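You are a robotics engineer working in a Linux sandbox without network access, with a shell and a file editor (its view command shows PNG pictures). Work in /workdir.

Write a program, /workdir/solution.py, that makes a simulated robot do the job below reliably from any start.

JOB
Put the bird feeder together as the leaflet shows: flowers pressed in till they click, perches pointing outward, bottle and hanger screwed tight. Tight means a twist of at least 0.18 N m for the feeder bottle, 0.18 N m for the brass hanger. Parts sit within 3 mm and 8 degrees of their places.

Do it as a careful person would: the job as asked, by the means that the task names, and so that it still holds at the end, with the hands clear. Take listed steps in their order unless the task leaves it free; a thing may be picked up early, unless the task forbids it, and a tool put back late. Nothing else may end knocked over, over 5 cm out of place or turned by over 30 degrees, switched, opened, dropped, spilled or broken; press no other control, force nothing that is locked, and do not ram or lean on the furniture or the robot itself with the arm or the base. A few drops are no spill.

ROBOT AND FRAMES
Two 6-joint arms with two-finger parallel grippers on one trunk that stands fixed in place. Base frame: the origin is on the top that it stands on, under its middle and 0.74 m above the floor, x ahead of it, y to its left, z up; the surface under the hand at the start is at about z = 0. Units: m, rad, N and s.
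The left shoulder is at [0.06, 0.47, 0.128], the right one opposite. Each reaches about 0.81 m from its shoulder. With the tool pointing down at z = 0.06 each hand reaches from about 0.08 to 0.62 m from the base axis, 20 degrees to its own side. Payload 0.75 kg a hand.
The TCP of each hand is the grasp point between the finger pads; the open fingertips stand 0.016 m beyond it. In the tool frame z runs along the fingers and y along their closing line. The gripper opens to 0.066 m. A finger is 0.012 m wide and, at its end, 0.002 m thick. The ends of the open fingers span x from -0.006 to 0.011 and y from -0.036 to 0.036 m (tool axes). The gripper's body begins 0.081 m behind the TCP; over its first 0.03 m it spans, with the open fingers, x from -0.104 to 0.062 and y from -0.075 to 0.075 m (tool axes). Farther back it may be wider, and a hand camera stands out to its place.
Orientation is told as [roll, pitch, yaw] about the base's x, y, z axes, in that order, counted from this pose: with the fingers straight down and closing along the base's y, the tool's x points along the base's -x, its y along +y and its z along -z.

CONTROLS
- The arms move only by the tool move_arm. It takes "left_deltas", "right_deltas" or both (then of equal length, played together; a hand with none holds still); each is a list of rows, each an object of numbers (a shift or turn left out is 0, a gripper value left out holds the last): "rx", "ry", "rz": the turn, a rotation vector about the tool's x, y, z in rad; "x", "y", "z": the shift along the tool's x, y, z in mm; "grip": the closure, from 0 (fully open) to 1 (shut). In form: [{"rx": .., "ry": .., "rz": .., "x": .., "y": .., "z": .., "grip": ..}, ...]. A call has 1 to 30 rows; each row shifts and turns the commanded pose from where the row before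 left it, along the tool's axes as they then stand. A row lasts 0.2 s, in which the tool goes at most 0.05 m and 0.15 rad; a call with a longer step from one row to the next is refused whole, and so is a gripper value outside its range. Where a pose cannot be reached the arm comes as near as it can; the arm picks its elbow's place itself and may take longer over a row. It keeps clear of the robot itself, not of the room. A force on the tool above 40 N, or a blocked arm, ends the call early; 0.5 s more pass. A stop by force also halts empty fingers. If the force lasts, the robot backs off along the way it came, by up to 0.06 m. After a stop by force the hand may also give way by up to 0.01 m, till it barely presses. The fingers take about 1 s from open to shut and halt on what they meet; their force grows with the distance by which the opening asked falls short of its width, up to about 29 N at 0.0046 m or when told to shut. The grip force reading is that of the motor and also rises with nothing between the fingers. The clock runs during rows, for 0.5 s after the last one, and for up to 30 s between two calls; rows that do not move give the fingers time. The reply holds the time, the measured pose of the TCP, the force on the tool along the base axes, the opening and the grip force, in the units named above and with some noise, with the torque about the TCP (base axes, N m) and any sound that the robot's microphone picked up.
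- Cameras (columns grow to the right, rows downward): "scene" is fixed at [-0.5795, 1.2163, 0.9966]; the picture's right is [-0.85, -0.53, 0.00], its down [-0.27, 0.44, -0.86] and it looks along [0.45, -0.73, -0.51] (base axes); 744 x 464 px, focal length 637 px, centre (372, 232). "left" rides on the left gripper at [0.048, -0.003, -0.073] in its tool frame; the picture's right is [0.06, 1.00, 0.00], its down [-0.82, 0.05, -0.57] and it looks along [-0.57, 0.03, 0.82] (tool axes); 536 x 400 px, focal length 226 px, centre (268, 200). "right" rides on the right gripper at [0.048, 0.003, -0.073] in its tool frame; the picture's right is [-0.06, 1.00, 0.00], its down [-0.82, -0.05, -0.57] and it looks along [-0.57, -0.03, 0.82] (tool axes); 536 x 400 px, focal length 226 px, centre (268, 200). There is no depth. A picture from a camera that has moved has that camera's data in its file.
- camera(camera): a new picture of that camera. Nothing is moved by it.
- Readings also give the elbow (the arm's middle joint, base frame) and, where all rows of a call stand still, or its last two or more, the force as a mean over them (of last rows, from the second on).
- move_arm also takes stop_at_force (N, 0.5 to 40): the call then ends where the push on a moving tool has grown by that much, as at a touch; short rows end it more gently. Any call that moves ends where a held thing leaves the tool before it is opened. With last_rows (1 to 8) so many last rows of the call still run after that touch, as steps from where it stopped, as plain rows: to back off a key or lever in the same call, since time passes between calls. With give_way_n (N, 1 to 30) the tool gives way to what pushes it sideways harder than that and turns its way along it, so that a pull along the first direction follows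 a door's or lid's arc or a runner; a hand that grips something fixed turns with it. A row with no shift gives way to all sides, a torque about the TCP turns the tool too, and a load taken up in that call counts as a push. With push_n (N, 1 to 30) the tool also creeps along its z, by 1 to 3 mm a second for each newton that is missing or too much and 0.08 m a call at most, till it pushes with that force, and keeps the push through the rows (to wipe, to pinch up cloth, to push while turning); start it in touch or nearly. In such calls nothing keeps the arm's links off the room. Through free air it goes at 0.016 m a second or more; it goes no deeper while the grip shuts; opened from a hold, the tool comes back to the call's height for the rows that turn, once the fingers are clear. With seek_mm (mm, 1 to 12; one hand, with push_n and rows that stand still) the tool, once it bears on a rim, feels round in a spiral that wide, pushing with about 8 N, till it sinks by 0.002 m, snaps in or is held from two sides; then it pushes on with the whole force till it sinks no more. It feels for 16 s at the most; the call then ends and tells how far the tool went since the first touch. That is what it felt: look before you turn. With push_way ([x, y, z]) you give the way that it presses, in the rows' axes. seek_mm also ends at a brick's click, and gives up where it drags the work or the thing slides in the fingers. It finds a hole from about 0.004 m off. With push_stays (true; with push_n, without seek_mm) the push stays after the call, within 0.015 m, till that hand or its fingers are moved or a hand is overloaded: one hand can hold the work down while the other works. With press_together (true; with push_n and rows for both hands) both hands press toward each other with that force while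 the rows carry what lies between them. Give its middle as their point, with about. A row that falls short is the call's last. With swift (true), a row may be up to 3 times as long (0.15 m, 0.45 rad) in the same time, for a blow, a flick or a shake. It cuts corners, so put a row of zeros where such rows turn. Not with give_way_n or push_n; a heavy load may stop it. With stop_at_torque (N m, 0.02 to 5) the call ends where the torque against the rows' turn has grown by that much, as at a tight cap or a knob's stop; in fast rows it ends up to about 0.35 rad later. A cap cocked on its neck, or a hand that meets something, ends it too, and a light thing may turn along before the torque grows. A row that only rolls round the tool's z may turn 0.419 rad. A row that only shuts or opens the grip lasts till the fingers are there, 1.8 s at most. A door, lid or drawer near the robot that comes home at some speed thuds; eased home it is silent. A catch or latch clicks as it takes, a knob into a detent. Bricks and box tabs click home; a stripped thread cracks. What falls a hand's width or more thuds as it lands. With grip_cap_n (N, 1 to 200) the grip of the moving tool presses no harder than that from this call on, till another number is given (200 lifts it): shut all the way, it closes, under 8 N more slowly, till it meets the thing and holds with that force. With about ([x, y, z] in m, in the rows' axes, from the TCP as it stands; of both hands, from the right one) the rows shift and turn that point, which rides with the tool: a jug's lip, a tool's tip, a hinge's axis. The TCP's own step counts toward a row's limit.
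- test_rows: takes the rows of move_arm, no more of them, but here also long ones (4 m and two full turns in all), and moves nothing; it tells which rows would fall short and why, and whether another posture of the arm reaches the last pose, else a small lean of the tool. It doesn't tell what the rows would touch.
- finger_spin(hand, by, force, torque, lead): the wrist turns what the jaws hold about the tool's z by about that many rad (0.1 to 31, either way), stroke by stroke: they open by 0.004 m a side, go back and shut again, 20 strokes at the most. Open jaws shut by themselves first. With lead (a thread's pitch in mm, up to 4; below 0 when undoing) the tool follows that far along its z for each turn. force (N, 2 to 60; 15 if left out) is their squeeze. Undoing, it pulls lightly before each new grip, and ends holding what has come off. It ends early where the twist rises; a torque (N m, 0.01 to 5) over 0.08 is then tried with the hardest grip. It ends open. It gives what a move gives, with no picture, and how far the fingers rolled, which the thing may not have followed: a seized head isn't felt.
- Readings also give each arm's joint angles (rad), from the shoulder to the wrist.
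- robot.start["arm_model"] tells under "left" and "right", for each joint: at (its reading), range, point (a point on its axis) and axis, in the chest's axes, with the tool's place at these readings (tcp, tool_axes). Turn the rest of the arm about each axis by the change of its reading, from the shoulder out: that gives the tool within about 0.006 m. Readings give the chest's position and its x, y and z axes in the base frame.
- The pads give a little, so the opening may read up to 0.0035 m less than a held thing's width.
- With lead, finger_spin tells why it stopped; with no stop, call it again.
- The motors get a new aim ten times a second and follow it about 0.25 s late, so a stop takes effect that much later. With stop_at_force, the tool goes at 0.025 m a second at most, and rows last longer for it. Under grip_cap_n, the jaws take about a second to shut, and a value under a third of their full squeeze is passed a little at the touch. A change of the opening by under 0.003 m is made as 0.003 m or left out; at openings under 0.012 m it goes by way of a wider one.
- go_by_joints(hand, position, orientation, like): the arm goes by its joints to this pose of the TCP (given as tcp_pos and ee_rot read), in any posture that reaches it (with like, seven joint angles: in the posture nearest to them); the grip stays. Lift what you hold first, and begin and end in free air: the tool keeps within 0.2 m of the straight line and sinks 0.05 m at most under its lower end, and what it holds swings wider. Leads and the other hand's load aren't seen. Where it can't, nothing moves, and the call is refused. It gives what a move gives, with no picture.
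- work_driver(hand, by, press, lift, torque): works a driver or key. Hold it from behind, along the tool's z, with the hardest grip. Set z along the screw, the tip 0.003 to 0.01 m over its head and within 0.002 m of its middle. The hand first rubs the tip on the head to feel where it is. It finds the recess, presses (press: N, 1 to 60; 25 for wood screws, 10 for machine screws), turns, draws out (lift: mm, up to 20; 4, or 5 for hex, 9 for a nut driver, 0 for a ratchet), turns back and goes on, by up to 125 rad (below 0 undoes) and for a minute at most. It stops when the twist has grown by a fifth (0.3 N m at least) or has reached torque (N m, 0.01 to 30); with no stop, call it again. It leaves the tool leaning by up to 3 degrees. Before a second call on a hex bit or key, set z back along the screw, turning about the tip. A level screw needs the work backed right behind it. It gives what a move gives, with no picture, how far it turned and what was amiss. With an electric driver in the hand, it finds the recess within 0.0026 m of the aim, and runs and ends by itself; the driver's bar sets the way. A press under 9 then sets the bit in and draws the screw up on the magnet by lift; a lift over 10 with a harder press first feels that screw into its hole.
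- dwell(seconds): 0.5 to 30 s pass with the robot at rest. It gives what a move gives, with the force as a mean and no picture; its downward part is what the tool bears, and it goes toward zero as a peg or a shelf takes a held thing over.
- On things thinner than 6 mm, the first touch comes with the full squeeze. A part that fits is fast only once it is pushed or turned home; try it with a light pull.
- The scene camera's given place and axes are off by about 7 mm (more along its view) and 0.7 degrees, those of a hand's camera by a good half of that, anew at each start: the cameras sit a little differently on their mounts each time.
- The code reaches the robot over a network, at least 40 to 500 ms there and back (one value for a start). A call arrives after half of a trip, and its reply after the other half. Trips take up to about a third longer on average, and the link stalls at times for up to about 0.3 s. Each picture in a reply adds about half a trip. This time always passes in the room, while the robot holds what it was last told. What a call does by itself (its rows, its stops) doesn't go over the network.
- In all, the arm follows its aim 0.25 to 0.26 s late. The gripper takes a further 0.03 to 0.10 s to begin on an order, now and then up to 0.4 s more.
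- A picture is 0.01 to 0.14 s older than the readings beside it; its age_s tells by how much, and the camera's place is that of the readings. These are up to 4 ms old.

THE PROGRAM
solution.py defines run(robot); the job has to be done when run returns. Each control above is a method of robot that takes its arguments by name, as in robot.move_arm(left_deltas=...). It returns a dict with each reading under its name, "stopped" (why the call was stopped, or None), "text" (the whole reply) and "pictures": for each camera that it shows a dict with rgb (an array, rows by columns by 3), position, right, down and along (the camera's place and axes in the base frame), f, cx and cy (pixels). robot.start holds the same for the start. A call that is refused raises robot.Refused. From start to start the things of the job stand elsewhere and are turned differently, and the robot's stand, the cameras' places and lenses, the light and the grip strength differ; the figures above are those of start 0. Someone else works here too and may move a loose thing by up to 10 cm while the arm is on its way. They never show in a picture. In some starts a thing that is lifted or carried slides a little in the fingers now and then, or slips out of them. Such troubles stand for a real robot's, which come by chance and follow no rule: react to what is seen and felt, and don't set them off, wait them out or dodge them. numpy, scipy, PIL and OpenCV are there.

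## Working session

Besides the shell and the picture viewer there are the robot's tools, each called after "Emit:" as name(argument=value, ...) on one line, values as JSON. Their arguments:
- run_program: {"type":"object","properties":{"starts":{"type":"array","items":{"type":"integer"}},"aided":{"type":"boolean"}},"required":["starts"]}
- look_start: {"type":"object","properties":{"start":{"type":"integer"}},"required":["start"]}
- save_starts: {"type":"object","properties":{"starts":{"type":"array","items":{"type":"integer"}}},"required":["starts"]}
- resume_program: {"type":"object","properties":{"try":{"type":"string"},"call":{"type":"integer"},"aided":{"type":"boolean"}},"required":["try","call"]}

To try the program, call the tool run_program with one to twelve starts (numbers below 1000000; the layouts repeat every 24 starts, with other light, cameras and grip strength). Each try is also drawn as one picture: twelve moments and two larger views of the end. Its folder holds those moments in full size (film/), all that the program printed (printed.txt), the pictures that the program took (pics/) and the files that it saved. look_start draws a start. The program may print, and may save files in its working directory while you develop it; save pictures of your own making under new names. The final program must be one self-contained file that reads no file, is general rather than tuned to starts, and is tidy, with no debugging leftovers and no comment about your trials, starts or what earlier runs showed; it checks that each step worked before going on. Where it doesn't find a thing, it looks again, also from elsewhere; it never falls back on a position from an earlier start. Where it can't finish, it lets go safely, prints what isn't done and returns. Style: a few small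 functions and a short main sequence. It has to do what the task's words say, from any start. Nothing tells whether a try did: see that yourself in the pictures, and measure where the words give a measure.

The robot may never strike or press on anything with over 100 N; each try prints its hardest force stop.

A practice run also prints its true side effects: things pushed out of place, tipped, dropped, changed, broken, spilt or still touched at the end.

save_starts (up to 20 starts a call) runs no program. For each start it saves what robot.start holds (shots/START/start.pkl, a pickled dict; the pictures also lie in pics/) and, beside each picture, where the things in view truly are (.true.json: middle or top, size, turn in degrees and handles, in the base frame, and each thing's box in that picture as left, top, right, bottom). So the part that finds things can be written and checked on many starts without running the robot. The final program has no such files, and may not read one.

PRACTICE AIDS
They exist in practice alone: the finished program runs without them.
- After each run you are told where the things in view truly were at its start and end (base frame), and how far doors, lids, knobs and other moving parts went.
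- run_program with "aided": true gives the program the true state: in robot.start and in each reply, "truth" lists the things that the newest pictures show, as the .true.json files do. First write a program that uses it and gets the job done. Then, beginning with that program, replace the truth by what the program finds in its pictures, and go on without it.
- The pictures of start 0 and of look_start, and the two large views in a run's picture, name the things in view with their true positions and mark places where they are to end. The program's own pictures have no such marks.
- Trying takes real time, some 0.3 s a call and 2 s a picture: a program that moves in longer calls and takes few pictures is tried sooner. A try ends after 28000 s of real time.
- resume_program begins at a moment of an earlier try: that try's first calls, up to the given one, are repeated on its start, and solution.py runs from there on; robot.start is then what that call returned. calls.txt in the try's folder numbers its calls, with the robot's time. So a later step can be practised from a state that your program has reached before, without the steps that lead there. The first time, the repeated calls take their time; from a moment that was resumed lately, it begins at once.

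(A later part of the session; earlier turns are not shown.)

```bash
cd /workdir; cat src/h_handle.py src/i_fit.py
```

```text
# ---------------------------------------------------------------- picking and placing

SLID = (0.7 * MM, 1.5 * MM, 3 * MM, 0.5 * DEG, 0.5 * DEG, 3 * DEG)
SWUNG = (3 * MM, 1.5 * MM, 3 * MM, 2 * DEG, 10 * DEG, 3 * DEG)


class Held:
    """A part in a hand, with its pose in the tool's axes and the opening at which it is held."""

    def __init__(self, part, T, width):
        self.part, self.T, self.width = part, T, width
        self.origin, self.seen = part.T, True


def pick(world, arm, part, grasp):
    """Grip a part on the table, after a last look at it."""
    arm.grip(grasp.opening)
    travel(world, arm, part.T @ grasp.T @ BACKED_OFF)
    planned, picture = part.place, arm.picture()
    fit = Fit(picture, part.kind, part.T, ON_TABLE, 18)
    if not merit(fit, part.kind) or norm(apply(fit.T, part.kind.centre) - planned) > 0.012:
        world.renew([picture], part)
        raise Setback(f"the {part.kind.name} is not where it was")
    part.T = fit.T
    goal = part.T @ grasp.T
    if arm.glide(goal @ pose(-0.016 * Z), 0.008):
        arm.settle(goal @ pose(-0.016 * Z), 1.5 * MM, 2 * MM, 3)
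    if arm.aim_known and arm.glide(goal, 0.005):
        arm.settle(goal, 2 * MM, 1.2 * MM, 2)
    in_hand = inv(arm.tool) @ part.T
    in_hand[1, 3] -= (in_hand @ grasp.T)[1, 3]
    if arm.aim_known and arm.miss(goal) < 0.007:
        arm.grip(0, part.kind.squeeze)
    say('pick', part.kind.name, arm.name, 'miss', (inv(goal) @ arm.tool)[:3, 3] * 1000, 'q', round(fit.quality, 2), 'open', arm.opening, arm.reply[arm.name + '_grasp_force'])
    if not -0.004 < arm.opening - grasp.width < 0.003:
        release(arm, grasp.opening)
        raise Setback(f"the {part.kind.name} was not gripped as meant")
    arm.held = Held(part, in_hand, arm.opening)
    lift_off(world, arm)


def lift_off(world, arm):
    """Lift the held part. If it lies against something, it is first drawn away from that."""
    shifts = pose(np.vstack([np.zeros(3), 0.012 * turned(Z, around(16))[:, :3, 0]]))
    points = apply(shifts @ arm.tool, riding_points(arm))
    close = (world.relief(8, arm.held.part).under(points) > points[..., 2].clip(0) + 0.004).sum(1)
    say('close', close[0], close.min())
    if close[0] > 3 * close.min() + 6:
        arm.glide(raised(shifts[close.argmin()] @ arm.tool, 0.002), 0.003)
        arm.held.origin = shifts[close.argmin()] @ arm.held.origin
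    arm.glide(raised(arm.tool, 0.015), 0.005)


def release(arm, opening=None):
    """Open the fingers and draw them back."""
    arm.held = None
    arm.grip(opening or min(arm.opening + 2 * GAP, WIDEST))
    arm.glide(arm.tool @ BACKED_OFF)


def see_held(arm):
    """A picture, from which the held part's pose in the fingers is renewed."""
    held, picture = arm.held, arm.picture()
    kind = held.part.kind
    slid, swung = (Fit(picture, kind, picture.tool @ held.T, spread, 18, picture.tool @ pose(PAD))
                   for spread in (SLID, SWUNG))
    clearly = slid.quality < 0.6 and swung.quality > 0.4 and swung.support > 1.13 * slid.support
    fit = swung if clearly and kind is not FLOWER else slid     # a flower's swing does not show
    change = inv(pose(PAD)) @ inv(picture.tool) @ fit.T @ inv(held.T) @ pose(PAD)
    say('held', kind.name, change[:3, 3] * 1000, rotvec(change) / DEG, 'q', round(fit.quality, 2), round(slid.support), round(swung.support), 'open', arm.opening)
    held.seen = fit.quality > 0.27
    if held.seen:
        held.T = inv(picture.tool) @ fit.T
    held.part.T = picture.tool @ held.T
    return picture


def put_down(world, arm, T):
    """Stand the held part on the table at a pose."""
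    part = arm.held.part
    travel(world, arm, raised(T, 0.02) @ inv(arm.held.T))
    see_held(arm)
    arm.glide(raised(T, 0.008) @ inv(arm.held.T), 0.006)
    arm.glide(raised(T, -0.002) @ inv(arm.held.T), 0.003)
    say('put', (inv(T) @ arm.tool @ arm.held.T)[:3, 3] * 1000, arm.reply[arm.name + '_ft_force'])
    part.T = T
    release(arm)


def reach_for(world, place, shifts=np.zeros((1, 3)), merits=np.zeros(1)):
    """Hold the closed fingertips over what lies at a place, ready for the best of some shifts.

    Gives the arm, the tool's pose at the touch and that shift.
    """
    spot, mark = np.r_[place[:2], world.relief(2).under(place)], Part(SPOT, None)
    costs = (effort(world, mark, pose([spot])) + effort(world, mark, pose(spot + shifts))
             - merits[:, None, None, None])
    if costs.min() == np.inf:
        raise Blocked("the fingertips cannot get at a part")
    i, s, j, k = np.unravel_index(costs.argmin(), costs.shape)
    arm, T = world.arms[j], pose(spot) @ SPOT.spins[s] @ SPOT.grasps[k].T
    arm.grip(0)
    travel(world, arm, raised(T, 0.012))
    return arm, T, shifts[i]


def drag(world, part):
    """Draw a part that cannot be gripped toward open ground, under the closed fingertips."""
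    ways = turned(Z, around(16))[:, :3, 0]
    room = world.relief(0, part).room(part.place + np.multiply.outer((0.02, 0.04, 0.06), ways))
    arm, T, shift = reach_for(world, part.place, 0.06 * ways, 60 * np.minimum(room, 0.05).sum(0))
    arm.sink(T[2, 3] - 0.006)
    path = arm.inverse(pose(np.linspace(0, shift, 9)[1:] - 0.003 * Z) @ arm.tool)[0]
    arm.play(arm.aims(path))
    arm.glide(raised(arm.tool, 0.03))
    say('dragged', part.kind.name, T[:3, 3] * 1000, shift, arm.name)


def take(world, part, goals, fitting, moves=0):
    """Pick a part up for its next move toward some goals; gives what plan() does, less the grasp."""
    try:
        if sum(norm(T[:3, 3] - part.place) < 0.07 for T in world.mishaps) > 3:
            world.mishaps = []
            raise Blocked(f"the {part.kind.name} cannot be gripped where it lies")
        arm, grasp, T, goal = plan(world, part, goals, fitting, REGRASP * (1 + moves / 2))
    except Blocked:
        if part is not world.dish:
            drag(world, part)
        raise
    say('plan', part.kind.name, part.place * 1000, round(tilt(part.T) / DEG), arm.name, 'tilts', round(180 - tilt(part.T @ grasp.T) / DEG), round(180 - tilt(T @ grasp.T) / DEG), goal, T[:3, 3] * 1000)
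    world.attempt = [part.T @ grasp.T]
    pick(world, arm, part, grasp)
    world.attempt = [T @ grasp.T]
    return arm, T, goal


def watch_dish(world, picture):
    """Renew the dish's pose from a picture that must show it."""
    fit = world.see_dish(picture)
    if not fit:
        raise Setback("the dish is not where it was")
    say('dish', (inv(world.dish.T) @ fit.T)[:3, 3] * 1000, rotvec(inv(world.dish.T) @ fit.T) / DEG, round(fit.quality, 2), round(fit.support))
    world.dish.T = fit.T


def line_up(world, arm, seat, height, aside=0.0):
    """Hold the part at a height over its seat, after a look from a little higher and aside."""
    def goal():
        return world.dish.T @ raised(seat, height) @ inv(arm.held.T)

    for _ in range(3):
        toward_camera = goal()[:3, 0] * (1, 1, 0)
        travel(world, arm, pose(0.006 * Z - aside * toward_camera / norm(toward_camera)) @ goal())
        watch_dish(world, see_held(arm))
        if not arm.held.seen:
            break
        if arm.miss(goal()) < 0.015 + aside:
            arm.glide(goal(), 0.004 + aside / 8)
            arm.settle(goal(), 0.7 * MM)
            say('lined', (inv(goal() @ arm.held.T) @ arm.tool @ arm.held.T)[:3, 3] * 1000)
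            return
    raise Setback(f"the {arm.held.part.kind.name} could not be lined up")


# ---------------------------------------------------------------- putting parts on the dish

NEAR_BY = pose(MM * np.array([(0, 0, 0), (0, 0, 0), (1.2, 0, 0), (-0.6, 1, 0), (-0.6, -1, 0)]))
PITCH = {BOTTLE: 3 * MM, HANGER: 1.25 * MM}
STARTED = {BOTTLE: 7 * MM, HANGER: 4 * MM}      # how far from its seat it is after its first turn
CLUTCH = {BOTTLE: 20, HANGER: 200}              # a squeeze that slips before the thread strips
STROKE = 2.8            # the wrist rolls between plus and minus this angle
TIGHT = 0.26            # the twist to reach: 0.18 N m, the wrist's own friction and a margin
SEATED = (1.5 * MM, 1.5 * MM, 4 * MM, 2 * DEG, 2 * DEG, 4 * DEG)


def lower(world, arm, seat, inside=np.inf):
    """Let the held part sink toward its seat; gives the height over it at which it is held up.

    It is stirred where that is more than `inside`.
    """
    for radius in (0, 4 * MM, 6 * MM):
        if radius:
            arm.stir(radius)
        height = arm.sink((arm.tool @ arm.held.T - world.dish.T @ seat)[2, 3])
        say('lower', (inv(world.dish.T @ seat) @ arm.tool @ arm.held.T)[:3, 3] * 1000, arm.reply[arm.name + '_ft_force'], radius)
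        if height < inside or not arm.aim_known:
            break
    return height


def height_over(world, arm, seat):
    """How far a picture shows the held part to be above its seat; endless if it is beside it."""
    if dish := world.see_dish(see_held(arm)):
        world.dish.T = dish.T
    off = inv(world.dish.T @ seat) @ arm.held.part.T
    say('over', off[:3, 3] * 1000, rotvec(off) / DEG)
    if not arm.held.seen:
        raise Setback(f"the {arm.held.part.kind.name} has turned in the fingers")
    return off[2, 3] if norm(off[:2, 3]) < 3.5 * MM else np.inf


def press(arm, over, forces):
    """Bear down harder and harder, keeping over a tool pose; True once something has clicked."""
    for force in forces:
        if "snap" not in arm.heard:
            arm.bear(force, over)
            say('bear', force, (arm.tool - over)[:3, 3] @ (over @ turned(Y, np.pi))[:3, :3] * 1000, arm.reply[arm.name + '_ft_force'])
    arm.bear(0)
    return "snap" in arm.heard


def press_on_top(world, seat, forces):
    """Press a part that stands on the dish home with the fingertips; True if it clicks."""
    arm, T, _ = reach_for(world, (world.dish.T @ seat)[:3, 3])
    arm.heard = ""
    arm.settle(raised(T, 0.012), tries=3)
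    held_up = arm.sink(0.022) > 2 * MM
    say('on top', arm.name, round(180 - tilt(T) / DEG), (arm.tool - T)[:3, 3] * 1000, held_up)
    clicked = press(arm, T, forces if held_up else ())
    arm.glide(arm.tool @ BACKED_OFF)
    return clicked


def press_in(world, arm, seat):
    """Press the held flower into its port till it clicks, if need be from above after letting go."""
    arm.heard = ""
    for near in NEAR_BY:
        line_up(world, arm, seat @ near, 0.014)
        if lower(world, arm, seat, 7.2 * MM) < 7.5 * MM or "snap" in arm.heard:
            break
        arm.glide(raised(arm.tool, 0.012))
    else:
        raise Setback("the flower does not find its port")
    if press(arm, world.dish.T @ seat @ inv(arm.held.T), (14, 19, 24)):
        return
    if height_over(world, arm, seat) < 5.5 * MM:
        release(arm)
        if press_on_top(world, seat, (16, 23, 30)):
            return
    raise Setback("the flower does not click in")


def set_in(world, arm, seat, rim, enough, aside=0.0):
    """Set the held part into or over its mate, whose rim it meets at a height above its seat."""
    for near in NEAR_BY:
        line_up(world, arm, seat @ near, rim + 0.005, aside)
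        if lower(world, arm, seat, enough) < rim - 0.005:
            arm.bear(0)
            if height_over(world, arm, seat) < enough:
                return
        arm.glide(raised(world.dish.T @ seat, rim + 0.008) @ inv(arm.held.T), 0.006)
    raise Setback(f"the {arm.held.part.kind.name} does not go down to its seat")


def start_thread(world, arm, seat, aside=0.0):
    """Set the held part on its thread and give it a first turn about its own axis."""
    kind = arm.held.part.kind
    seat = raised(seat, -STARTED[kind])
    seat = seat @ turned(Z, arm.inverse(world.dish.T @ seat @ inv(arm.held.T))[0][5] + STROKE)
    for near in NEAR_BY:
        line_up(world, arm, seat @ near, 0.015, aside)
        if tilt(arm.tool) < 172 * DEG:
            break
        lower(world, arm, seat)
        arm.bear(8)
        part, start, before = arm.tool @ arm.held.T, arm.aim, arm.tool[2, 3]
        st(arm, 'borne')
        turns = turned(Z, -np.linspace(0, STROKE - arm.aim[5], 41)[1:])
        aims = start + arm.inverse(part @ turns @ inv(arm.held.T))[0] - arm.q
        arm.play(aims)
        st(arm, 'first turn')
        sunk, twist = before - arm.tool[2, 3], arm.twist
        if twist < 0.2 and (height_over(world, arm, seat) < 0.008 or sunk > 0.6 * PITCH[kind]):
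            arm.bear(0)
            return
        arm.play([*aims[::-1], start])
        arm.glide(raised(arm.tool, 0.012), 0.003)
    raise Setback(f"the thread of the {kind.name} does not take")


def over_axis(world, arm, height):
    """The upright tool pose at a height on the feeder's axis, with the wrist rolled as it is."""
    q = arm.inverse(world.dish.T @ pose(height * Z) @ DOWN)[0]
    return arm.forward(np.r_[q[:5], np.clip(arm.q[5], -STROKE, STROKE)])


def regrip(world, arm, kind, height):
    """Centre the open hand on the feeder's axis, roll the wrist back and grip."""
    watch_dish(world, arm.picture())
    goal = over_axis(world, arm, height)
    if arm.miss(goal) > 0.012:
        arm.settle(raised(goal, (arm.tool - goal)[2, 3]), tries=3)
    arm.glide(goal, 0.008)
    arm.settle(goal, tries=3)
    say('regrip miss', (inv(goal) @ arm.tool)[:3, 3] * 1000)
    if arm.miss(goal) > 0.005:
        raise Setback(f"the hand cannot be centred on the {kind.name}")
    arm.roll(-STROKE)
    arm.grip(0, CLUTCH[kind])
    st(arm, 'regripped')
    if not arm.aim_known or abs(arm.opening - kind.grasps[0].width) > 0.005:
        raise Setback(f"the {kind.name} was not gripped as meant")


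def stroke(arm):
    """Turn the gripped part forward while bearing down on it; False once it resists."""
    arm.bear(10)
    for angle in np.linspace(arm.aim[5], STROKE - 0.3, 6)[1:]:
        arm.roll(angle)
        st(arm, 'stroke')
        if arm.twist > 0.17:
            return False
    return True


def tighten(arm):
    """Turn on by small steps; True once the last two readings show the twist to be reached."""
    twists = [arm.twist] * 2
    for step in range(5):
        if np.mean(twists[-2:]) > TIGHT + 0.06 * (step == 0):
            break
        arm.roll(min(arm.aim[5] + max(TIGHT + 0.14 - arm.twist, 0.05) * (0.1 + 0.05 * step), 2.9))
        twists.append(arm.twist)
        st(arm, 'tighten')
    return np.mean(twists[-2:]) > TIGHT


def screw_tight(world, kind, seat):
    """Screw the last part down to its seat, stroke by stroke, and tighten it."""
    def height():
        return (world.fitted[-1][1] @ grasp.T)[2, 3]

    grasp = kind.grasps[0]
    arm = min(world.arms, key=lambda arm: norm(world.dish.place - arm.base[:3, 3])
              + 0.05 * arm.miss(over_axis(world, arm, height())))
    arm.grip(grasp.opening)
    travel(world, arm, over_axis(world, arm, height() + 0.04))
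    try:
        for _ in range(12):
            regrip(world, arm, kind, height())
            free = stroke(arm)
            left = (world.fitted[-1][1] - seat)[2, 3] - 0.85 * PITCH[kind]
            world.fitted[-1] = kind, raised(seat, max(left, 0) * free)
            tight = not free and tighten(arm)
            arm.bear(0)
            if tight:
                return
            arm.grip(grasp.opening)
    finally:
        release(arm, grasp.opening)
    raise Trouble(f"the {kind.name} does not get tight")


def seat_offset(world, picture, kind, seat):
    """How far a picture shows a fitted part to be beside and above its seat; None if unclear."""
    dish = world.see_dish(picture)
    if not dish:
        return None
    world.dish.T, T = dish.T, dish.T @ seat
    picture = picture.without([part.body for part in world.feeder()
                               if kind is PERCH and part.kind in (BOTTLE, MOAT)])
    fit = Fit(picture, kind, T, SEATED, 8, T)
    colour = colour_within(picture, kind, T)
    say('in place', kind.name, (inv(T) @ fit.T)[:3, 3] * 1000, rotvec(inv(T) @ fit.T) / DEG, round(fit.quality, 2), round(fit.support), 'colour', len(colour) and colour.mean().round(2), 'dish', round(dish.quality, 2))
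    if fit.quality > 0.35 and fit.support > 15:
        return np.maximum((fit.T - T)[:3, 3], (-1, -1, 0))
    return np.full(3, np.inf) if len(colour) > 50 and colour.mean() < 0.25 else None


def review(world, picture, entry):
    """Count a fitted part as loose again if pictures from several sides speak against it.

    A perch neither clicks nor binds, so it must be seen on its seat. Gives its height over that.
    """
    kind, seat = entry
    against = 0
    for nth in range(6):
        if nth:
            picture = look_at(world, apply(world.dish.T @ seat, kind.centre), 0.2, nth - 1)
        offset = seat_offset(world, picture, kind, seat)
        if offset is not None and norm(offset) < 4 * MM:
            return offset[2]
        against += offset is not None
        if against == 4:
            break
    if kind is PERCH or against >= 2:
        world.fitted = [other for other in world.fitted if other is not entry]
        world.loose.append(Part(kind, world.dish.T @ seat))
        raise Setback(f"a {kind.name} did not stay in its place")
    return 0


def check_perches(world):
    """Look at the perches, which only rest in their sockets, and push down any that sits high."""
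    perches = [entry for entry in world.fitted if entry[0] is PERCH]
    picture = find_dish(world)
    high = [entry for entry in perches if review(world, picture, entry) > 0.9 * MM]
    for entry in high:
        with contextlib.suppress(Blocked):
            press_on_top(world, entry[1], [8])
        review(world, find_dish(world), entry)
```

```bash
cd /workdir; cat src/j_job.py src/g_plan.py
```

```text
# ---------------------------------------------------------------- the job

SEATS = {       # in the leaflet's order; threaded parts as they sit after their first turn
    FLOWER: raised(PORTS, 26.5 * MM),
    PERCH: SOCKETS @ pose((0.6 * MM, 0, 10.7 * MM)),
    SEAL: pose([25 * MM * Z]),
    BOTTLE: pose([(32.5 * MM + STARTED[BOTTLE]) * Z]),
    MOAT: pose([158.8 * MM * Z]),
    HANGER: pose((180 * MM + STARTED[HANGER]) * Z, np.outer(around(12), Z)),
}
FASTEN = {
    FLOWER: press_in,
    PERCH: functools.partial(set_in, rim=0.014, enough=0.0065),
    SEAL: functools.partial(set_in, rim=0.019, enough=0.01),
    BOTTLE: start_thread,
    MOAT: functools.partial(set_in, rim=0.031, enough=0.008, aside=0.042),
    HANGER: functools.partial(start_thread, aside=0.03),
}


def move(world, part, goals):
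    """Move a part on the table toward one of some poses."""
    arm, T, _ = take(world, part, goals, False)
    put_down(world, arm, T)


def put_aside(world, part):
    if part := inspect(world, part):
        move(world, part, put_downs(world, part, [part.T]))


def position_dish(world):
    """Bring the dish to where both arms can work on it, clearing that place first."""
    for _ in range(10):
        world.site, in_the_way = choose_site(world)
        say('site', world.site * 1000, [p.kind.name for p in in_the_way])
        if in_the_way:
            put_aside(world, in_the_way[0])
            continue
        world.update([find_dish(world)])
        if norm((world.dish.place - world.site)[:2]) < 0.01:
            return
        move(world, world.dish, pose(world.site) @ turned(Z, around(12)))
    raise Setback("the dish could not be brought within reach")


def fetch(world, kind):
    """Take a part of a kind in a grip that serves to fit it; gives the arm and the seat."""
    taken = [T[:3, 3] for fitted, T in world.fitted if fitted is kind]
    seats = np.array([T for T in SEATS[kind] if all(norm(T[:3, 3] - place) > 0.01 for place in taken)])
    for moves in range(6):
        part = find(world, kind)
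        arm, T, goal = take(world, part, world.dish.T @ seats, True, moves)
        if goal is not None:
            return arm, inv(world.dish.T) @ T
        put_down(world, arm, T)
    raise Setback(f"the {kind.name} could not be got into the right grip")


def mount(world, kind):
    """Add one part of a kind to the feeder."""
    place = world.dish.place
    astray = norm((place - world.site)[:2]) > 0.025 or reaches(world, place).min() > 0.502
    if astray and world.lacks(BOTTLE):
        position_dish(world)
    arm, seat = fetch(world, kind)
    part = arm.held.part
    FASTEN[kind](world, arm, seat)
    if kind is HANGER:
        seat = seat @ turned(Z, np.arctan2(*(inv(world.dish.T @ seat) @ part.T)[1::-1, 0]))
    if arm.held:
        release(arm)
    world.loose.remove(part)
    world.fitted.append((kind, seat))
    review(world, arm.picture(), world.fitted[-1])


def free_hands(world):
    """Put what is held back where it was taken from."""
    for arm in world.arms:
        if arm.held:
            put_down(world, arm, arm.held.origin)


def recover(world):
    """Free the hands, and find the dish and any part that has got lost."""
    free_hands(world)
    picture = find_dish(world)
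    world.loose = [part for part in world.loose if part.support]
    world.update([picture])
    if len(world.loose) < sum(map(world.lacks, LOOSE)):
        world.update(sweep(world))


def persist(world, step, *args):
    """Do a step, with some more tries after setbacks."""
    world.mishaps = []
    for world.setbacks in range(10):
        world.attempt = []
        try:
            if world.setbacks and step is not survey:
                recover(world)
            return step(world, *args)
        except Setback as setback:
            print("Setback:", setback)
            say('SETBACK', setback)
            world.mishaps += world.attempt
    raise Trouble("there were too many setbacks")


def assemble(world):
    """Add the parts in the leaflet's order, going back for any that has come off."""
    for _ in range(20):
        kind = next(filter(world.lacks, SEATS), None)
        if not kind:
            return
        checkpoint(kind.name + str(kind.count - world.lacks(kind)), world)
        persist(world, mount, kind)
        if kind in PITCH:
            world.slack = kind
            persist(world, screw_tight, kind, raised(world.fitted[-1][1], -STARTED[kind]))
            world.slack = None
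        if kind in (PERCH, BOTTLE, HANGER) and not world.lacks(kind):
            persist(world, check_perches)
    raise Trouble("parts keep coming off")


def withdraw(world):
    """Let go safely and take both hands clear."""
    for _ in range(3):
        try:
            free_hands(world)
            for arm in sorted(world.arms, key=lambda arm: arm.miss(arm.home), reverse=True):
                go(world, arm, arm.home)
            return
        except (Trouble, world.robot.Refused) as trouble:
            print("While withdrawing:", trouble)


def run(robot):
    world = World(robot)
    try:
        for arm in world.arms:
            arm.jump(arm.inverse(arm.home)[0])
        persist(world, survey)
        persist(world, position_dish)
        assemble(world)
        print("The feeder is put together.")
    except (Trouble, robot.Refused) as trouble:
        undone = [f"{world.lacks(kind)} x {kind.name} not fitted" for kind in SEATS if world.lacks(kind)]
        undone += [f"{world.slack.name} not tight"] if world.slack else []
        print(f"Stopped, as {trouble}: {', '.join(undone) or 'the last check is not done'}.")
        say('TROUBLE', trouble)
    withdraw(world)
# ---------------------------------------------------------------- planning

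BACKED_OFF = pose(-0.04 * Z)            # the hand comes and leaves along its fingers
SIGHT = np.array([-0.47, 0, 0.88])      # from the camera to the fingertips, in the tool's axes
REGRASP = 3.0                           # the cost of putting a part down on its way


def effort(world, part, poses):
    """How awkward it is to hold a part at some poses, by [pose, spin, arm, grasp]."""
    choices = part.kind.grasps
    tools = (poses[:, None] @ part.kind.spins)[:, :, None] @ np.array([g.T for g in choices])
    i, s, k = np.nonzero((tilt(tools) > 118 * DEG) & (np.abs(tools[..., 2, 1]) < 0.45))
    costs, tools = np.full(tools.shape[:2] + (2, len(choices)), np.inf), tools[i, s, k]
    widths = np.array([round(grasp.width / MM) for grasp in choices])[k]
    basic = (np.array([grasp.cost for grasp in choices])[k] + (np.pi - tilt(tools)) ** 2
             + np.arccos(np.clip(-tools[:, 2, :3] @ SIGHT, -1, 1)) ** 2 + 6 * tools[:, 2, 1] ** 2)
    for T in world.mishaps:
        basic += 3 * ((norm((tools - T)[:, :3, 3], axis=1) < 0.07) & (norm(tools - T, axis=(1, 2)) < 0.6))
    tight, loose = world.relief(2, part), world.relief(7, part)
    for (j, arm), width in itertools.product(enumerate(world.arms), set(widths)):
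        hand = np.vstack([hand_points(min(width + 2 * GAP / MM, 66)), blade_edges(width)])
        for n in np.array_split(np.flatnonzero(widths == width), len(tools) // 400 + 1):
            q, room = arm.inverse(np.array([tools[n], tools[n] @ BACKED_OFF, raised(tools[n], 0.03)]))
            within = room.min(0) > 0.04
            n, q, room = n[within], q[:2, within], room.min(0)[within]
            if len(n):
                hits, cramped = (relief.arm_clearance(arm, q, hand).min(0) < -1.5 * MM
                                 for relief in (tight, loose))
                cost = basic[n] + ramp(room, 0.35, 0) + 1.5 * cramped + 0.2 * q[0, :, 3] ** 2
                costs[i[n], s[n], j, k[n]] = np.where(hits, np.inf, cost)
    return costs


def table_grid(step):
    x, y = np.mgrid[0.1:0.5:step, -0.5:0.51:step].reshape(2, -1)
    return np.c_[x, y, 0 * x]


def reaches(world, places):
    """Level distances of places from the two shoulders."""
    return np.array([norm((places - arm.base[:3, 3])[..., :2], axis=-1) for arm in world.arms])


def put_downs(world, part, stands):
    """Poses on free spots all over the table."""
    kind, grid, poses = part.kind, table_grid(0.015), []
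    grid = grid[reaches(world, grid).min(0) < 0.52]
    room = np.minimum(world.relief(0, part).room(grid), norm(grid - world.site, axis=1) - SITE_RADIUS)
    for stand in stands:
        footing = norm(((kind.corners - kind.centre) @ stand[:3, :3].T)[:, :2], axis=1).max()
        spots = grid[room >= min(footing + 0.025, np.sort(room)[-60])]
        chosen = [spots[norm(spots - part.place, axis=1).argmin()]]
        while len(chosen) < 24:
            chosen.append(spots[norm(spots[:, None] - chosen, axis=2).min(1).argmax()])
        poses += [kind.grounded(kind.headings(stand, 12), spot) for spot in chosen]
    return np.concatenate(poses)


def plan(world, part, goals, fitting, regrasp):
    """The next move that brings a part toward one of some goal poses.

    Gives the arm, the grasp, the pose to bring it to and the number of that goal, or None
    where the part first has to be put down and gripped anew, at the cost `regrasp`.
    """
    def carrying(poses):
        return 1.5 * norm(poses[:, :3, 3] - part.place, axis=1)[:, None, None, None]

    kind = part.kind
    takes = effort(world, part, part.T[None])[0]
    take = takes.min(0)
    unfit = [0 if grasp.fits or not fitting else np.inf for grasp in kind.grasps]
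    poses, costs = goals, 2 * effort(world, part, goals) + unfit + carrying(goals)
    if take.min() < np.inf and (take + costs).min() > take.min() + costs.min() + regrasp:
        stops = put_downs(world, part, kind.stands)
        there, again = (effort(world, part, T) + carrying(T) for T in (stops, kind.settled(stops)))
        onward = costs.min((0, 1))
        for _ in range(2):
            through = there + regrasp + (again + onward).min((1, 2, 3), keepdims=True)
            onward = np.minimum(onward, through.min((0, 1)))
        poses, costs = np.concatenate([goals, stops]), np.concatenate([costs, through])
    if (take + costs).min() == np.inf:
        raise Blocked(f"there is no way to move the {kind.name}")
    i, s, j, k = np.unravel_index((take + costs).argmin(), costs.shape)
    part.T = part.T @ kind.spins[takes[:, j, k].argmin()]
    return world.arms[j], kind.grasps[k], poses[i] @ kind.spins[s], i if i < len(goals) else None


def choose_site(world):
    """A place where both arms can work on the feeder, and the parts that lie in the way."""
    sites = table_grid(0.01)
    sites = sites[sites[:, 0] > 0.195]
    far = reaches(world, sites)
    room = Relief(ROBOT + world.holders + world.leaflet, 0).room(sites)
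    cost = (100 * np.maximum(far.min(0) - 0.49, 0) + 30 * np.maximum(far.max(0) - 0.515, 0)
            + 300 * np.maximum(0.105 - room, 0) + 10 * np.maximum(0.23 - sites[:, 0], 0))
    overlaps = np.array([norm((sites[:, None] - apply(part.T, part.kind.skin))[..., :2], axis=-1)
                         .min(1) < SITE_RADIUS for part in world.loose]).reshape(-1, len(sites))
    best = np.argmin(cost + overlaps.sum(0))
    return sites[best], [part for part, overlap in zip(world.loose, overlaps[:, best]) if overlap]
```

```bash
cd /workdir; cat src/d_parts.py src/e_world.py
```

```text
# ---------------------------------------------------------------- the parts

UPRIGHT, ON_SIDE = np.eye(4), turned(Y, 90 * DEG)
PAD = np.array([3, 0, 12]) * MM         # where the fingers bear on a part, in the tool's axes
ROUND = 99                              # how often a round part repeats in a full turn
GAP = 6 * MM                            # room beside each finger before it closes


class Grasp:
    """A pose of the tool in a part's axes, with how unwelcome it is and if it serves to fit it."""

    def __init__(self, T, width, cost, fits):
        self.T, self.width, self.cost, self.fits = T, width, cost, fits
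        self.opening = min(width + 2 * GAP, WIDEST)


def grasps(height, width, leans, spins=(0,), cost=0, fits=True, shift=(0, 0, 0), axis=UPRIGHT):
    """Grasps across an axis: from the top, or leaning about the closing line (mm, degrees)."""
    return [Grasp(axis @ pose(height * MM * Z, spin * Z) @ turned(Y, lean * DEG) @ DOWN
                  @ pose(np.array(shift) * MM - PAD), width * MM, cost, fits)
            for spin in spins for lean in leans]


class Kind:
    """A kind of part: its looks, the ways it lies or may be put down, and its grasps."""

    def __init__(self, name, count, colour, pieces, grasps, marks=(), rests=(UPRIGHT,),
                 stands=(UPRIGHT,), repeats=ROUND, brightness=(0, 9), squeeze=200, firm=False,
                 clarity=0.42):
        self.name, self.count, self.colour, self.brightness = name, count, colour, brightness
        self.clarity = clarity      # the least quality of a fit that counts as a sighting
        self.pieces, self.marks, self.repeats, self.firm = pieces, marks, repeats, firm
        self.rests, self.stands, self.grasps, self.squeeze = rests, stands, grasps, squeeze
        self.spins = turned(Z, around(24 if repeats == ROUND else 1))
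        self.corners = np.vstack(pieces)
        self.centre = (self.corners.min(0) + self.corners.max(0)) / 2
        self.radius = norm(self.corners - self.centre, axis=1).max()
        self.skin = skin(pieces, self.radius / 5)

    def headings(self, rest, n):
        """The part lying like this, at those of n turns about the vertical that differ."""
        different = n // self.repeats if abs(rest[2, 2]) > 0.99 else n
        return turned(Z, around(n)[:max(different, 1)]) @ rest

    def grounded(self, T, place=None):
        """The pose let down onto the table, with the part's centre over a place if given."""
        shift = np.zeros(T.shape[:-2] + (3,))
        shift[..., 2] = -apply(T, self.corners)[..., 2].min(-1)
        if place is not None:
            shift[..., :2] = place[:2] - apply(T, self.centre)[..., :2]
        return pose(shift) @ T

    def settled(self, T):
        """The poses into which the part rocks when it is let go at some poses."""
        ups = np.array([(rest @ turn)[2, :3] for rest in self.rests for turn in turned(Z, around(2))])
        up = (T[:, :3, :3] @ ups[(T[:, 2, :3] @ ups.T).argmax(1), :, None])[..., 0]
        centre = pose(apply(T, self.centre))
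        return self.grounded(centre @ pose(turn=np.cross(up, Z)) @ inv(centre) @ T)


def resting(up):
    """The turn that brings a direction of a part to the top."""
    axis = np.cross(up, Z)
    return turned(axis / norm(axis), np.arccos(up[2] / norm(up)))


def copies(poses, *pieces):
    return [apply(T, piece) for T in poses for piece in pieces]


PORTS = turned(Z, around(4)) @ pose(50 * MM * X)
SOCKETS = turned(Z, around(4)) @ pose(80 * MM * X)
FLIPS, CROSSWISE = around(2), around(2) + 90 * DEG
ON_AXIS, SHALLOW = (3, 0, 0), (0, 0, -3)

DISH = Kind(
    "dish", 1, "red",
    [lathe((65, 0), (70, 11.5), (70, 20.3), (65.8, 25), n=72), lathe((15, 25), (15, 42), (13, 44))]
    + copies(PORTS, lathe((9, 25), (9, 35.5)))
    + copies(SOCKETS, box((-20, 9), (-9, 9), (5.7, 24.6))),
    grasps(37, 31, range(-45, 46, 15), around(4))
    + grasps(37, 31, (-15, 0, 15), around(4) + 45 * DEG),
    [("dark", mark) for mark in [lathe((10.55, 44))] + copies(PORTS, lathe((4.22, 34.1)))
     + copies(SOCKETS, box((-4.25, 4.25), (-4.25, 4.25), (23,)))], repeats=4)
FLOWER = Kind(
    "flower", 4, "yellow",
    [lathe((13.95, 16.6), (13.95, 25)), lathe((8.45, 9.3), (8.45, 16.6)),
     lathe((2.7, 0), (3.9, 1.2), (3.9, 9.3), n=12)],
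    grasps(21, 27, (-15, 0, 15)) + grasps(21, 27, (-15, 0, 15), cost=2, shift=SHALLOW)
    + grasps(21, 27, (-45, -30, 30, 45), fits=False)
    + grasps(21, 27, (-30, 30), cost=2, fits=False, shift=SHALLOW)
    + grasps(21, 27, (-90, -65, 65, 90), cost=1, fits=False)
    + grasps(16, 27, (-135, -130, 130, 135), cost=1, fits=False),
    [("maroon", lathe((3.45, 25)))],
    [UPRIGHT, turned(Y, 57 * DEG), ON_SIDE, turned(Y, 180 * DEG)],
    [UPRIGHT, turned(Y, 85 * DEG)], brightness=(0.93, 9), firm=True)
PERCH = Kind(
    "perch", 4, "black",
    [box((-7.7, 7.7), (-7.7, 7.7), (13, 28.7)), box((-4, 4), (-4, 4), (0.5, 13)),
     box((7, 34), (-2.35, 2.35), (16.3, 20.5)),
     apply(pose((0.0342, 0, 0.0182), 90 * DEG * X), lathe((2.8, -22), (2.8, 22), n=12))],
    grasps(21, 15.6, [*range(-135, 46, 15), 135]) + grasps(21, 15.6, range(-45, 136, 15), [np.pi])
    + grasps(24.5, 15.6, (-30, 0, 30), FLIPS, 2)
    + grasps(27, 15.6, (-55, -45, 45, 55), CROSSWISE, 2, shift=SHALLOW)
    + grasps(33, 5.6, (-20, 0, 20), CROSSWISE, 1, False, axis=pose(18.2 * MM * Z) @ ON_SIDE),
    rests=[turned(Y, 26 * DEG), UPRIGHT, resting(X), resting((0.33, 0.94, 0)),
           resting((0.33, -0.94, 0)), turned(Y, 166 * DEG)],
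    stands=[turned(Y, 26 * DEG), resting(X)], repeats=1)
SEAL = Kind(
    "seal", 1, "white", ring((24, 0), (24, 8.5), (17.5, 8.5), (16.5, 7.5), (16.5, 0)),
    grasps(5.5, 48, (-15, 0, 15)) + grasps(7, 48, (-30, 30), cost=1), squeeze=6)
BOTTLE = Kind(
    "bottle", 1, "bottle",
    [lathe((22.7, 0), (22.7, 16)), lathe((19, 16), (19, 21)),
     lathe((19, 21), (28, 34.5), (29, 38.5), (29, 106), (27.4, 114), (18.7, 122)),
     lathe((17.8, 122), (17.8, 126.3)), lathe((3.5, 126), (3.5, 157), n=12)],
    grasps(99, 58, [0], shift=ON_AXIS) + grasps(90, 58, (-60, -50, -40, 40, 50, 60), fits=False)
    + grasps(72, 58, (-115, -90, 90, 115), fits=False),
    [("red", lathe((17.8, 122), (17.8, 126.3)))], [ON_SIDE, UPRIGHT], [UPRIGHT, ON_SIDE], firm=True)
MOAT = Kind(
    "moat", 1, "green", [lathe((27, 0), (27, 18.1), n=40), lathe((8.5, 10), (8.5, 21.2))],
    grasps(11, 54, range(-30, 16, 15)) + grasps(11, 54, (-60, -45, 30, 45, 60), fits=False),
    [("dark", lathe((4.4, 21.2))), ("dark", lathe((23.8, 18.1), n=40))],
    [UPRIGHT, ON_SIDE], squeeze=15, firm=True)
HANGER = Kind(
    "hanger", 1, "brass",
    [lathe((13, 0), (13, 14.7), (10.4, 17.3))]
    + copies([pose(31.75 * MM * Z, 90 * DEG * X)],
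             *ring(*zip(12.25 + 2.2 * np.cos(around(6)), 2.2 * np.sin(around(6))), n=12)),
    grasps(8, 26, [0], FLIPS, shift=ON_AXIS)
    + grasps(9, 26, (-75, -65, -55, 55, 65, 75), CROSSWISE, fits=False)
    + grasps(8, 26, (-135, -108, -90, 90, 108, 135), CROSSWISE, fits=False)
    + grasps(9, 26, (-108, -70, 70, 108), np.radians([72, 108, 252, 288]), 1, False),
    rests=[turned(X, 108 * DEG), UPRIGHT], stands=turned(X, np.radians([0, 15, 28, 108, -108])),
    repeats=2, brightness=(0, 1.2), clarity=0.36)
SPOT = Kind(        # a place to touch with the fingertips
    "spot", 1, "red", [box((-1, 1), (-1, 1), (0, 1))],
    grasps(4.4, 0, [0]) + grasps(4.4, 0, (-40, -20, 20, 40), cost=1))
LOOSE = [BOTTLE, MOAT, SEAL, FLOWER, HANGER, PERCH]


# ---------------------------------------------------------------- what is on the table

ON_TABLE = (4 * MM, 4 * MM, 1.5 * MM, 2 * DEG, 2 * DEG, 8 * DEG)
STANDING = (6 * MM, 6 * MM, 1 * MM, 0.5 * DEG, 0.5 * DEG, 8 * DEG)
ANYWHERE = (10 * MM, 10 * MM, 10 * MM, 5 * DEG, 5 * DEG, 8 * DEG)
PEG = 12.5 * MM                         # a perch may hang this far over a board's edge
SITE_RADIUS = 0.125                     # the room that the finished feeder needs
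POST = lathe((40, 0), (40, 600))
FEET = pose([(0.06, 0.47, 0), (0.06, -0.47, 0)])
ROBOT = [lathe((55, 0), (55, 45))] + copies(
    FEET, lathe((108, 0), (108, 22)), lathe((70, 0), (70, 170)), box((-210, 0), (-75, 75), (0, 75)))
GUARDED = copies(       # the arms refuse to come any nearer to their own feet
    FEET, lathe((90, 0), (90, 170)), box((-210, 0), (-110, 110), (0, 150)))
WRIST = [box((-22, 22), (-77, 77), (-108, -60)), box((-38, 63), (-22, 22), (-110, -72)),
         apply(pose((-0.097, 0, -0.089), 25 * DEG * Y), box((0, 60), (-27, 27), (-33, 0))),
         lathe((42, -240), (42, -100), n=8)]


def blade_edges(opening_mm):
    blades = [finger(side, opening_mm * MM)[0] for side in (1, -1)]
    return np.reshape([np.linspace(blade[:4], blade[4:], 14) for blade in blades], (-1, 3))


@functools.lru_cache(None)
def hand_points(opening_mm):
    """Points on the hand's surface in the tool's axes."""
    (blade, root), (blade2, root2) = (finger(side, opening_mm * MM) for side in (1, -1))
    tips = skin([blade, blade2], 4 * MM)
    return np.vstack([blade_edges(opening_mm), tips[tips[:, 2] > 0.008],
                      skin([blade, blade2, root, root2], 13 * MM), skin(WRIST, 22 * MM)])


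class Relief:
    """The height of everything on the table, on a millimetre grid, widened by a margin."""
    CORNER = np.array([-0.25, -0.85])

    def __init__(self, pieces, margin_mm):
        heights = np.zeros((1700, 1200), np.float32)
        for piece in sorted(pieces, key=lambda piece: piece[:, 2].max()):
            cells = np.round((piece[:, :2] - self.CORNER) / MM).astype(np.int32)
            cv2.fillConvexPoly(heights, cv2.convexHull(cells), float(piece[:, 2].max()))
        size = (2 * margin_mm + 1,) * 2
        self.heights = cv2.dilate(heights, cv2.getStructuringElement(cv2.MORPH_ELLIPSE, size))

    def cells(self, points):
        cells = ((points[..., :2] - self.CORNER) / MM + 0.5).astype(int)
        return cells[..., 1].clip(0, 1699), cells[..., 0].clip(0, 1199)

    def under(self, points):
        return self.heights[self.cells(points)]

    def room(self, points):
        """Level distances of points from the nearest thing."""
        free = (self.heights == 0).astype(np.uint8)
        return cv2.distanceTransform(free, cv2.DIST_L2, 5)[self.cells(points)] * MM

    def clearance(self, points):
        return (points[..., 2] - self.under(points)).min(-1)

    def arm_clearance(self, arm, q, points):
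        """How far the forearm and some points that ride with the tool stay above things.

        The farther a point is from the fingertips, the more headroom it is given.
        """
        elbow, wrist, tool = (arm.base @ T for T in chain(q))
        forearm = np.linspace(elbow[..., :3, 3], wrist[..., :3, 3], 9, axis=-2)[..., 3:, :]
        forearm = np.concatenate([forearm + 0.03 * (side - Z) for side in (X, -X, Y, -Y)], -2)
        riding = apply(tool, points) - np.outer(0.06 * np.maximum(0.01 - points[:, 2], 0), Z)
        return np.minimum(self.clearance(riding), self.clearance(forearm))


class Part:
    """A part's pose, with the support of the edges that gave it (0: a mere guess)."""

    def __init__(self, kind, T, support=0):
        self.kind, self.T, self.support = kind, T, support
        self.votes = 0      # how much the colours in all pictures speak for it

    @property
    def place(self):
        return apply(self.T, self.kind.centre)

    @property
    def body(self):
        return self.kind.pieces, self.T


def colour_within(picture, kind, T):
    """How well each pixel where a part should show has the part's colour."""
    return picture.colour(kind.colour)[picture.silhouette(kind.pieces, T) > picture.hidden]


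def merit(fit, kind):
    """How strongly colour and edges speak for a fit; 0 if they do not."""
    colour = colour_within(fit.picture, kind, fit.T)
    if fit.quality < kind.clarity or not len(colour) or colour.mean() < 1 - 0.7 * fit.quality:
        return 0
    return max((colour - 0.4).sum() * fit.quality, 0)


def slide_onto(picture, kind, T, votes):
    """Shift a pose level with the table to where its silhouette collects the most votes."""
    mask = picture.silhouette(kind.pieces, T)
    x, y, w, h = cv2.boundingRect(mask)
    if min(w, h) < 3:
        return 0, T
    slack = int(0.5 * max(w, h))
    window = cv2.getRectSubPix(votes, (w + 2 * slack, h + 2 * slack),
                               (x + (w - 1) / 2, y + (h - 1) / 2))
    scores = cv2.matchTemplate(window, mask[y:y + h, x:x + w].astype(np.float32), cv2.TM_CCORR)
    _, score, _, best = cv2.minMaxLoc(scores)
    centre = apply(T, kind.centre)
    pixel = picture.project(centre)[0] + best - slack
    return score, pose(picture.on_level(pixel, centre[2]) - centre) @ T


def recognise(picture, kind, place, floor=0, spread=ON_TABLE, likely=None):
    """The best fit of a part that lies near a place; a likely pose is given a head start."""
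    votes = (2 * picture.colour(kind.colour) - 1) * (picture.hidden == 0)
    guesses = []
    for rest in kind.rests:
        poses = raised(kind.grounded(kind.headings(rest, 48 if kind is DISH else 24), place), floor)
        slid = [slide_onto(picture, kind, T, votes) for T in poses]
        slid.sort(key=lambda guess: -guess[0])
        opposite = [guess for guess in slid[2:] if norm(rotvec(inv(slid[0][1]) @ guess[1])) > 2.5]
        guesses += slid[:2] + opposite[:1]
    guesses = [T for score, T in sorted(guesses, key=lambda guess: -guess[0])[:6] if score > 0]
    if likely is not None and norm(apply(likely, kind.centre) - place) < kind.radius:
        guesses.append(likely)
    fits = []
    for T in guesses:
        size = kind.radius * picture.f / picture.project(kind.centre, T)[1]
        fit = Fit(picture, kind, T, spread, max(size / 4, 5))
        fit.merit = merit(fit, kind) * (1.12 if T is likely else 1)
        fits += [fit] if fit.merit else []
    return max(fits, key=lambda fit: fit.merit, default=None)


def blobs(picture, kind):
    """Places on the table where a patch of a part's colour and rough size shows."""
    mask = ((picture.colour(kind.colour) > 0.5) > picture.hidden).astype(np.uint8)
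    mask = cv2.morphologyEx(mask, cv2.MORPH_CLOSE, np.ones((3, 3)))
    n, labels, stats, middles = cv2.connectedComponentsWithStats(mask)
    for label in range(1, n):
        place = picture.on_level(middles[label], 0.015)
        scale = picture.project(place)[1] / picture.f / kind.radius
        if (0.2 < stats[label, cv2.CC_STAT_AREA] * scale ** 2 < 9
                and 0 < place[0] < 0.75 and abs(place[1]) < 0.68):
            brightness = np.median(picture.colour("brightness")[labels == label])
            if kind.brightness[0] < brightness < kind.brightness[1]:
                yield place


def dish_guesses(picture):
    """Rough poses at which the dish covers much red and little table, whatever is on it."""
    votes = (picture.colour("red") - picture.colour("table")) * (picture.hidden == 0)
    for place in blobs(picture, DISH):
        for _ in range(2):
            poses = DISH.grounded(DISH.headings(UPRIGHT, 48), place)
            T = max((slide_onto(picture, DISH, T, votes) for T in poses), key=lambda guess: guess[0])[1]
            place = T[:3, 3]
        yield T


def find_holders(pictures):
    """The wooden boards, from a map of the table pieced together from pictures."""
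    x, y = np.meshgrid(np.arange(0, 0.65, 0.003), np.arange(-0.65, 0.65, 0.003))
    points = np.dstack([x, y, np.full(x.shape, 0.017)])
    votes = np.zeros(x.shape)
    for picture in pictures:
        pixels = picture.project(points)[0]
        votes += (sample(picture.colour("wood"), pixels) - 0.4) * (sample(picture.hidden, pixels) == 0)
    wood = cv2.morphologyEx((votes > 0).astype(np.uint8), cv2.MORPH_CLOSE, np.ones((5, 5)))
    n, labels = cv2.connectedComponents(cv2.morphologyEx(wood, cv2.MORPH_OPEN, np.ones((11, 11))))
    for label in range(1, n):
        frame = cv2.minAreaRect(points[labels == label][:, :2].astype(np.float32))
        if 0.07 < min(frame[1]) and max(frame[1]) < 0.25:
            yield np.array([(x, y, z) for x, y in cv2.boxPoints(frame) for z in (0, 0.018)])


def find_leaflet(pictures):
    """The leaflet, which leans back from its lower edge, as a row of boxes."""
    x, y, yaw = np.mgrid[0.35:0.8:0.01, -0.4:0.4:0.02, -0.5:0.51:0.07].reshape(3, -1)
    poses = pose(np.c_[x, y, 0 * x], np.outer(yaw, Z))
    across = np.linspace(-0.2, 0.2, 7)
    sheet = [(0.45 * up, side, 0.89 * up) for up in (0.008, 0.025, 0.06) for side in across]
    beside = [(-gap, side, 0) for gap in (0.008, 0.025) for side in across]
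    beside += [(0.45 * up, side, 0.89 * up) for up in (0.008, 0.025, 0.06) for side in (-0.225, 0.225)]
    signs = np.r_[np.ones(len(sheet)), -np.ones(len(beside))]
    votes = np.zeros(len(poses))
    for picture in pictures:
        paper = (picture.colour("white") - picture.colour("table") + 1) * (picture.hidden == 0)
        paper = paper + picture.hidden - 1
        votes += sample(paper, picture.project(np.array(sheet + beside), poses)[0]) @ signs
    steps = [box((x - 15, 215), (-225, 225), (0, min(2 * x + 30, 280))) for x in range(0, 140, 15)]
    return copies([poses[votes.argmax()]], *steps)


class World:
    """The two arms and all that is known of the table."""

    def __init__(self, robot):
        self.robot = robot
        self.arms = [Arm(robot, "left"), Arm(robot, "right")]
        self.arms[0].other, self.arms[1].other = self.arms[::-1]
        self.holders, self.leaflet = [], []
        self.dish = None
        self.site = None    # where the feeder is to be built
        self.loose = []     # parts on the table or in a hand
        self.fitted = []    # (kind, pose on the dish) of the parts that are in their places
        self.slack = None   # the kind of a fitted part that is not screwed tight yet
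        self.setbacks = 0   # in the present step; each one makes the hands look from elsewhere
        self.attempt = []   # the tool pose at which the present try grips or sets down, if any
        self.mishaps = []   # such poses of the tries that failed, which plans then avoid

    def feeder(self):
        """The parts that are on the dish."""
        return [Part(kind, self.dish.T @ T) for kind, T in self.fitted]

    def relief(self, margin_mm, *leave_out, post=True):
        parts = list(self.loose)
        if self.dish and self.dish not in leave_out:
            parts += [self.dish] + self.feeder()
        pieces = ROBOT + GUARDED + [POST] * post + self.holders + self.leaflet
        for part in parts:
            if part not in leave_out:
                pieces += copies([part.T], *part.kind.pieces)
        return Relief(pieces, margin_mm)

    def lacks(self, kind):
        """How many parts of a kind the feeder still lacks."""
        return kind.count - [fitted for fitted, _ in self.fitted].count(kind)

    def see_dish(self, picture):
        """Fit the dish and what is on it where it is thought to be, or else wherever it shows."""
        def refined(T):
            level = pose(T[:3, 3] * (1, 1, 0), np.arctan2(T[1, 0], T[0, 0]) * Z)
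            reach = 24 if picture.eye[2, 3] < 0.16 else 12
            return Fit(picture, DISH, level, STANDING, reach, riders=self.fitted)

        picture = picture.without([part.body for part in self.loose])
        turns = [0] if self.lacks(BOTTLE) else np.arange(-30, 46, 15) * DEG   # screwing may turn it
        fits = [refined(self.dish.T @ turned(Z, turn)) for turn in turns if self.dish]
        if not self.dish:
            fits = [recognise(picture, DISH, place, spread=ANYWHERE) for place in blobs(picture, DISH)]
        elif all(fit.quality < 0.35 for fit in fits):
            fits += [refined(T @ quarter) for T in dish_guesses(picture) for quarter in turned(Z, around(4))]
        fits = [fit for fit in fits if fit and fit.quality > 0.3 and fit.support > 60]
        return max(fits, key=lambda fit: fit.support, default=None)

    def track(self, picture, part):
        """Check a loose part against a picture: True if seen, False if gone, None if unclear."""
        kind = part.kind
        pixels, depth = picture.project(kind.skin, part.T)
        if depth.min() < 0.02 or picture.shows(pixels).mean() < 0.45:
            return None
        fit = Fit(picture, kind, part.T, ON_TABLE, max(0.007 * picture.f / depth.mean(), 5))
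        if merit(fit, kind):
            if fit.support > 0.7 * part.support:
                part.T, part.support = fit.T, fit.support
            return True
        return False if colour_within(picture, kind, part.T).mean() < 0.45 else None

    def search(self, picture, kind, likely):
        """Fits of the parts of a kind that show in a picture and are not known yet."""
        known = self.loose + self.feeder() + ([self.dish] if kind is BOTTLE else [])
        if kind in (FLOWER, HANGER):    # these may lie inside the seal
            known = [part for part in known if part.kind is not SEAL]
        fixed = ROBOT + [POST] + self.leaflet
        picture = picture.without([part.body for part in known] + [(fixed, UPRIGHT)])
        relief = Relief(self.holders + copies([self.dish.T], DISH.pieces[0]), 5)
        for place in blobs(picture, kind):
            top = float(relief.under(place))
            floors = {0, top, max(top - PEG, 0) if kind is PERCH else 0}
            for _ in range(kind.count):
                fits = [recognise(picture, kind, place, floor, likely=likely) for floor in floors]
                fits = sorted((fit for fit in fits if fit and fit.support > 15), key=lambda fit: fit.merit)
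                if not fits:
                    break
                yield from fits
                picture = picture.without([(kind.pieces, fits[-1].T)])

    def update(self, pictures, sought=None):
        """Bring the loose parts up to date with some pictures; gives the newly found ones."""
        held = [arm.held.part for arm in self.arms if arm.held]
        for picture in pictures:
            self.loose = [part for part in self.loose
                          if part in held or self.track(picture, part) is not False]
        known = list(self.loose)
        for kind in filter(self.lacks, LOOSE):
            # From above, these two look much the same when reversed, so a known pose is preferred.
            likely = sought.T if sought and sought.kind is kind and kind in (PERCH, BOTTLE) else None
            fits = [fit for picture in pictures for fit in self.search(picture, kind, likely)]
            found = [Part(kind, fit.T, fit.support) for fit in fits]
            parts = [part for part in self.loose if part.kind is kind]
            for picture, part in itertools.product(pictures, parts + found):
                colour = colour_within(picture, kind, part.T)
                part.votes += (colour - 0.4).sum() / (len(colour) + 200)
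            for new, _ in sorted(zip(found, fits), key=lambda both: -both[0].votes ** 3 * both[1].merit):
                rivals = [part for part in parts + found if norm(part.place - new.place) < kind.radius]
                if not any(part in parts or 0.65 * part.votes > abs(new.votes) for part in rivals):
                    parts.append(new)
            parts.sort(key=lambda part: (part not in held, -part.votes))
            self.loose = [part for part in self.loose if part.kind is not kind]
            self.loose += parts[:self.lacks(kind)]
        return [part for part in self.loose if part not in known]

    def renew(self, pictures, part):
        """Forget a loose part and find it afresh in some pictures; None if it does not show."""
        self.loose = [other for other in self.loose if other is not part]
        found = [new for new in self.update(pictures, part) if new.kind is part.kind]
        return min(found, key=lambda new: norm(new.place - part.place), default=None)
```

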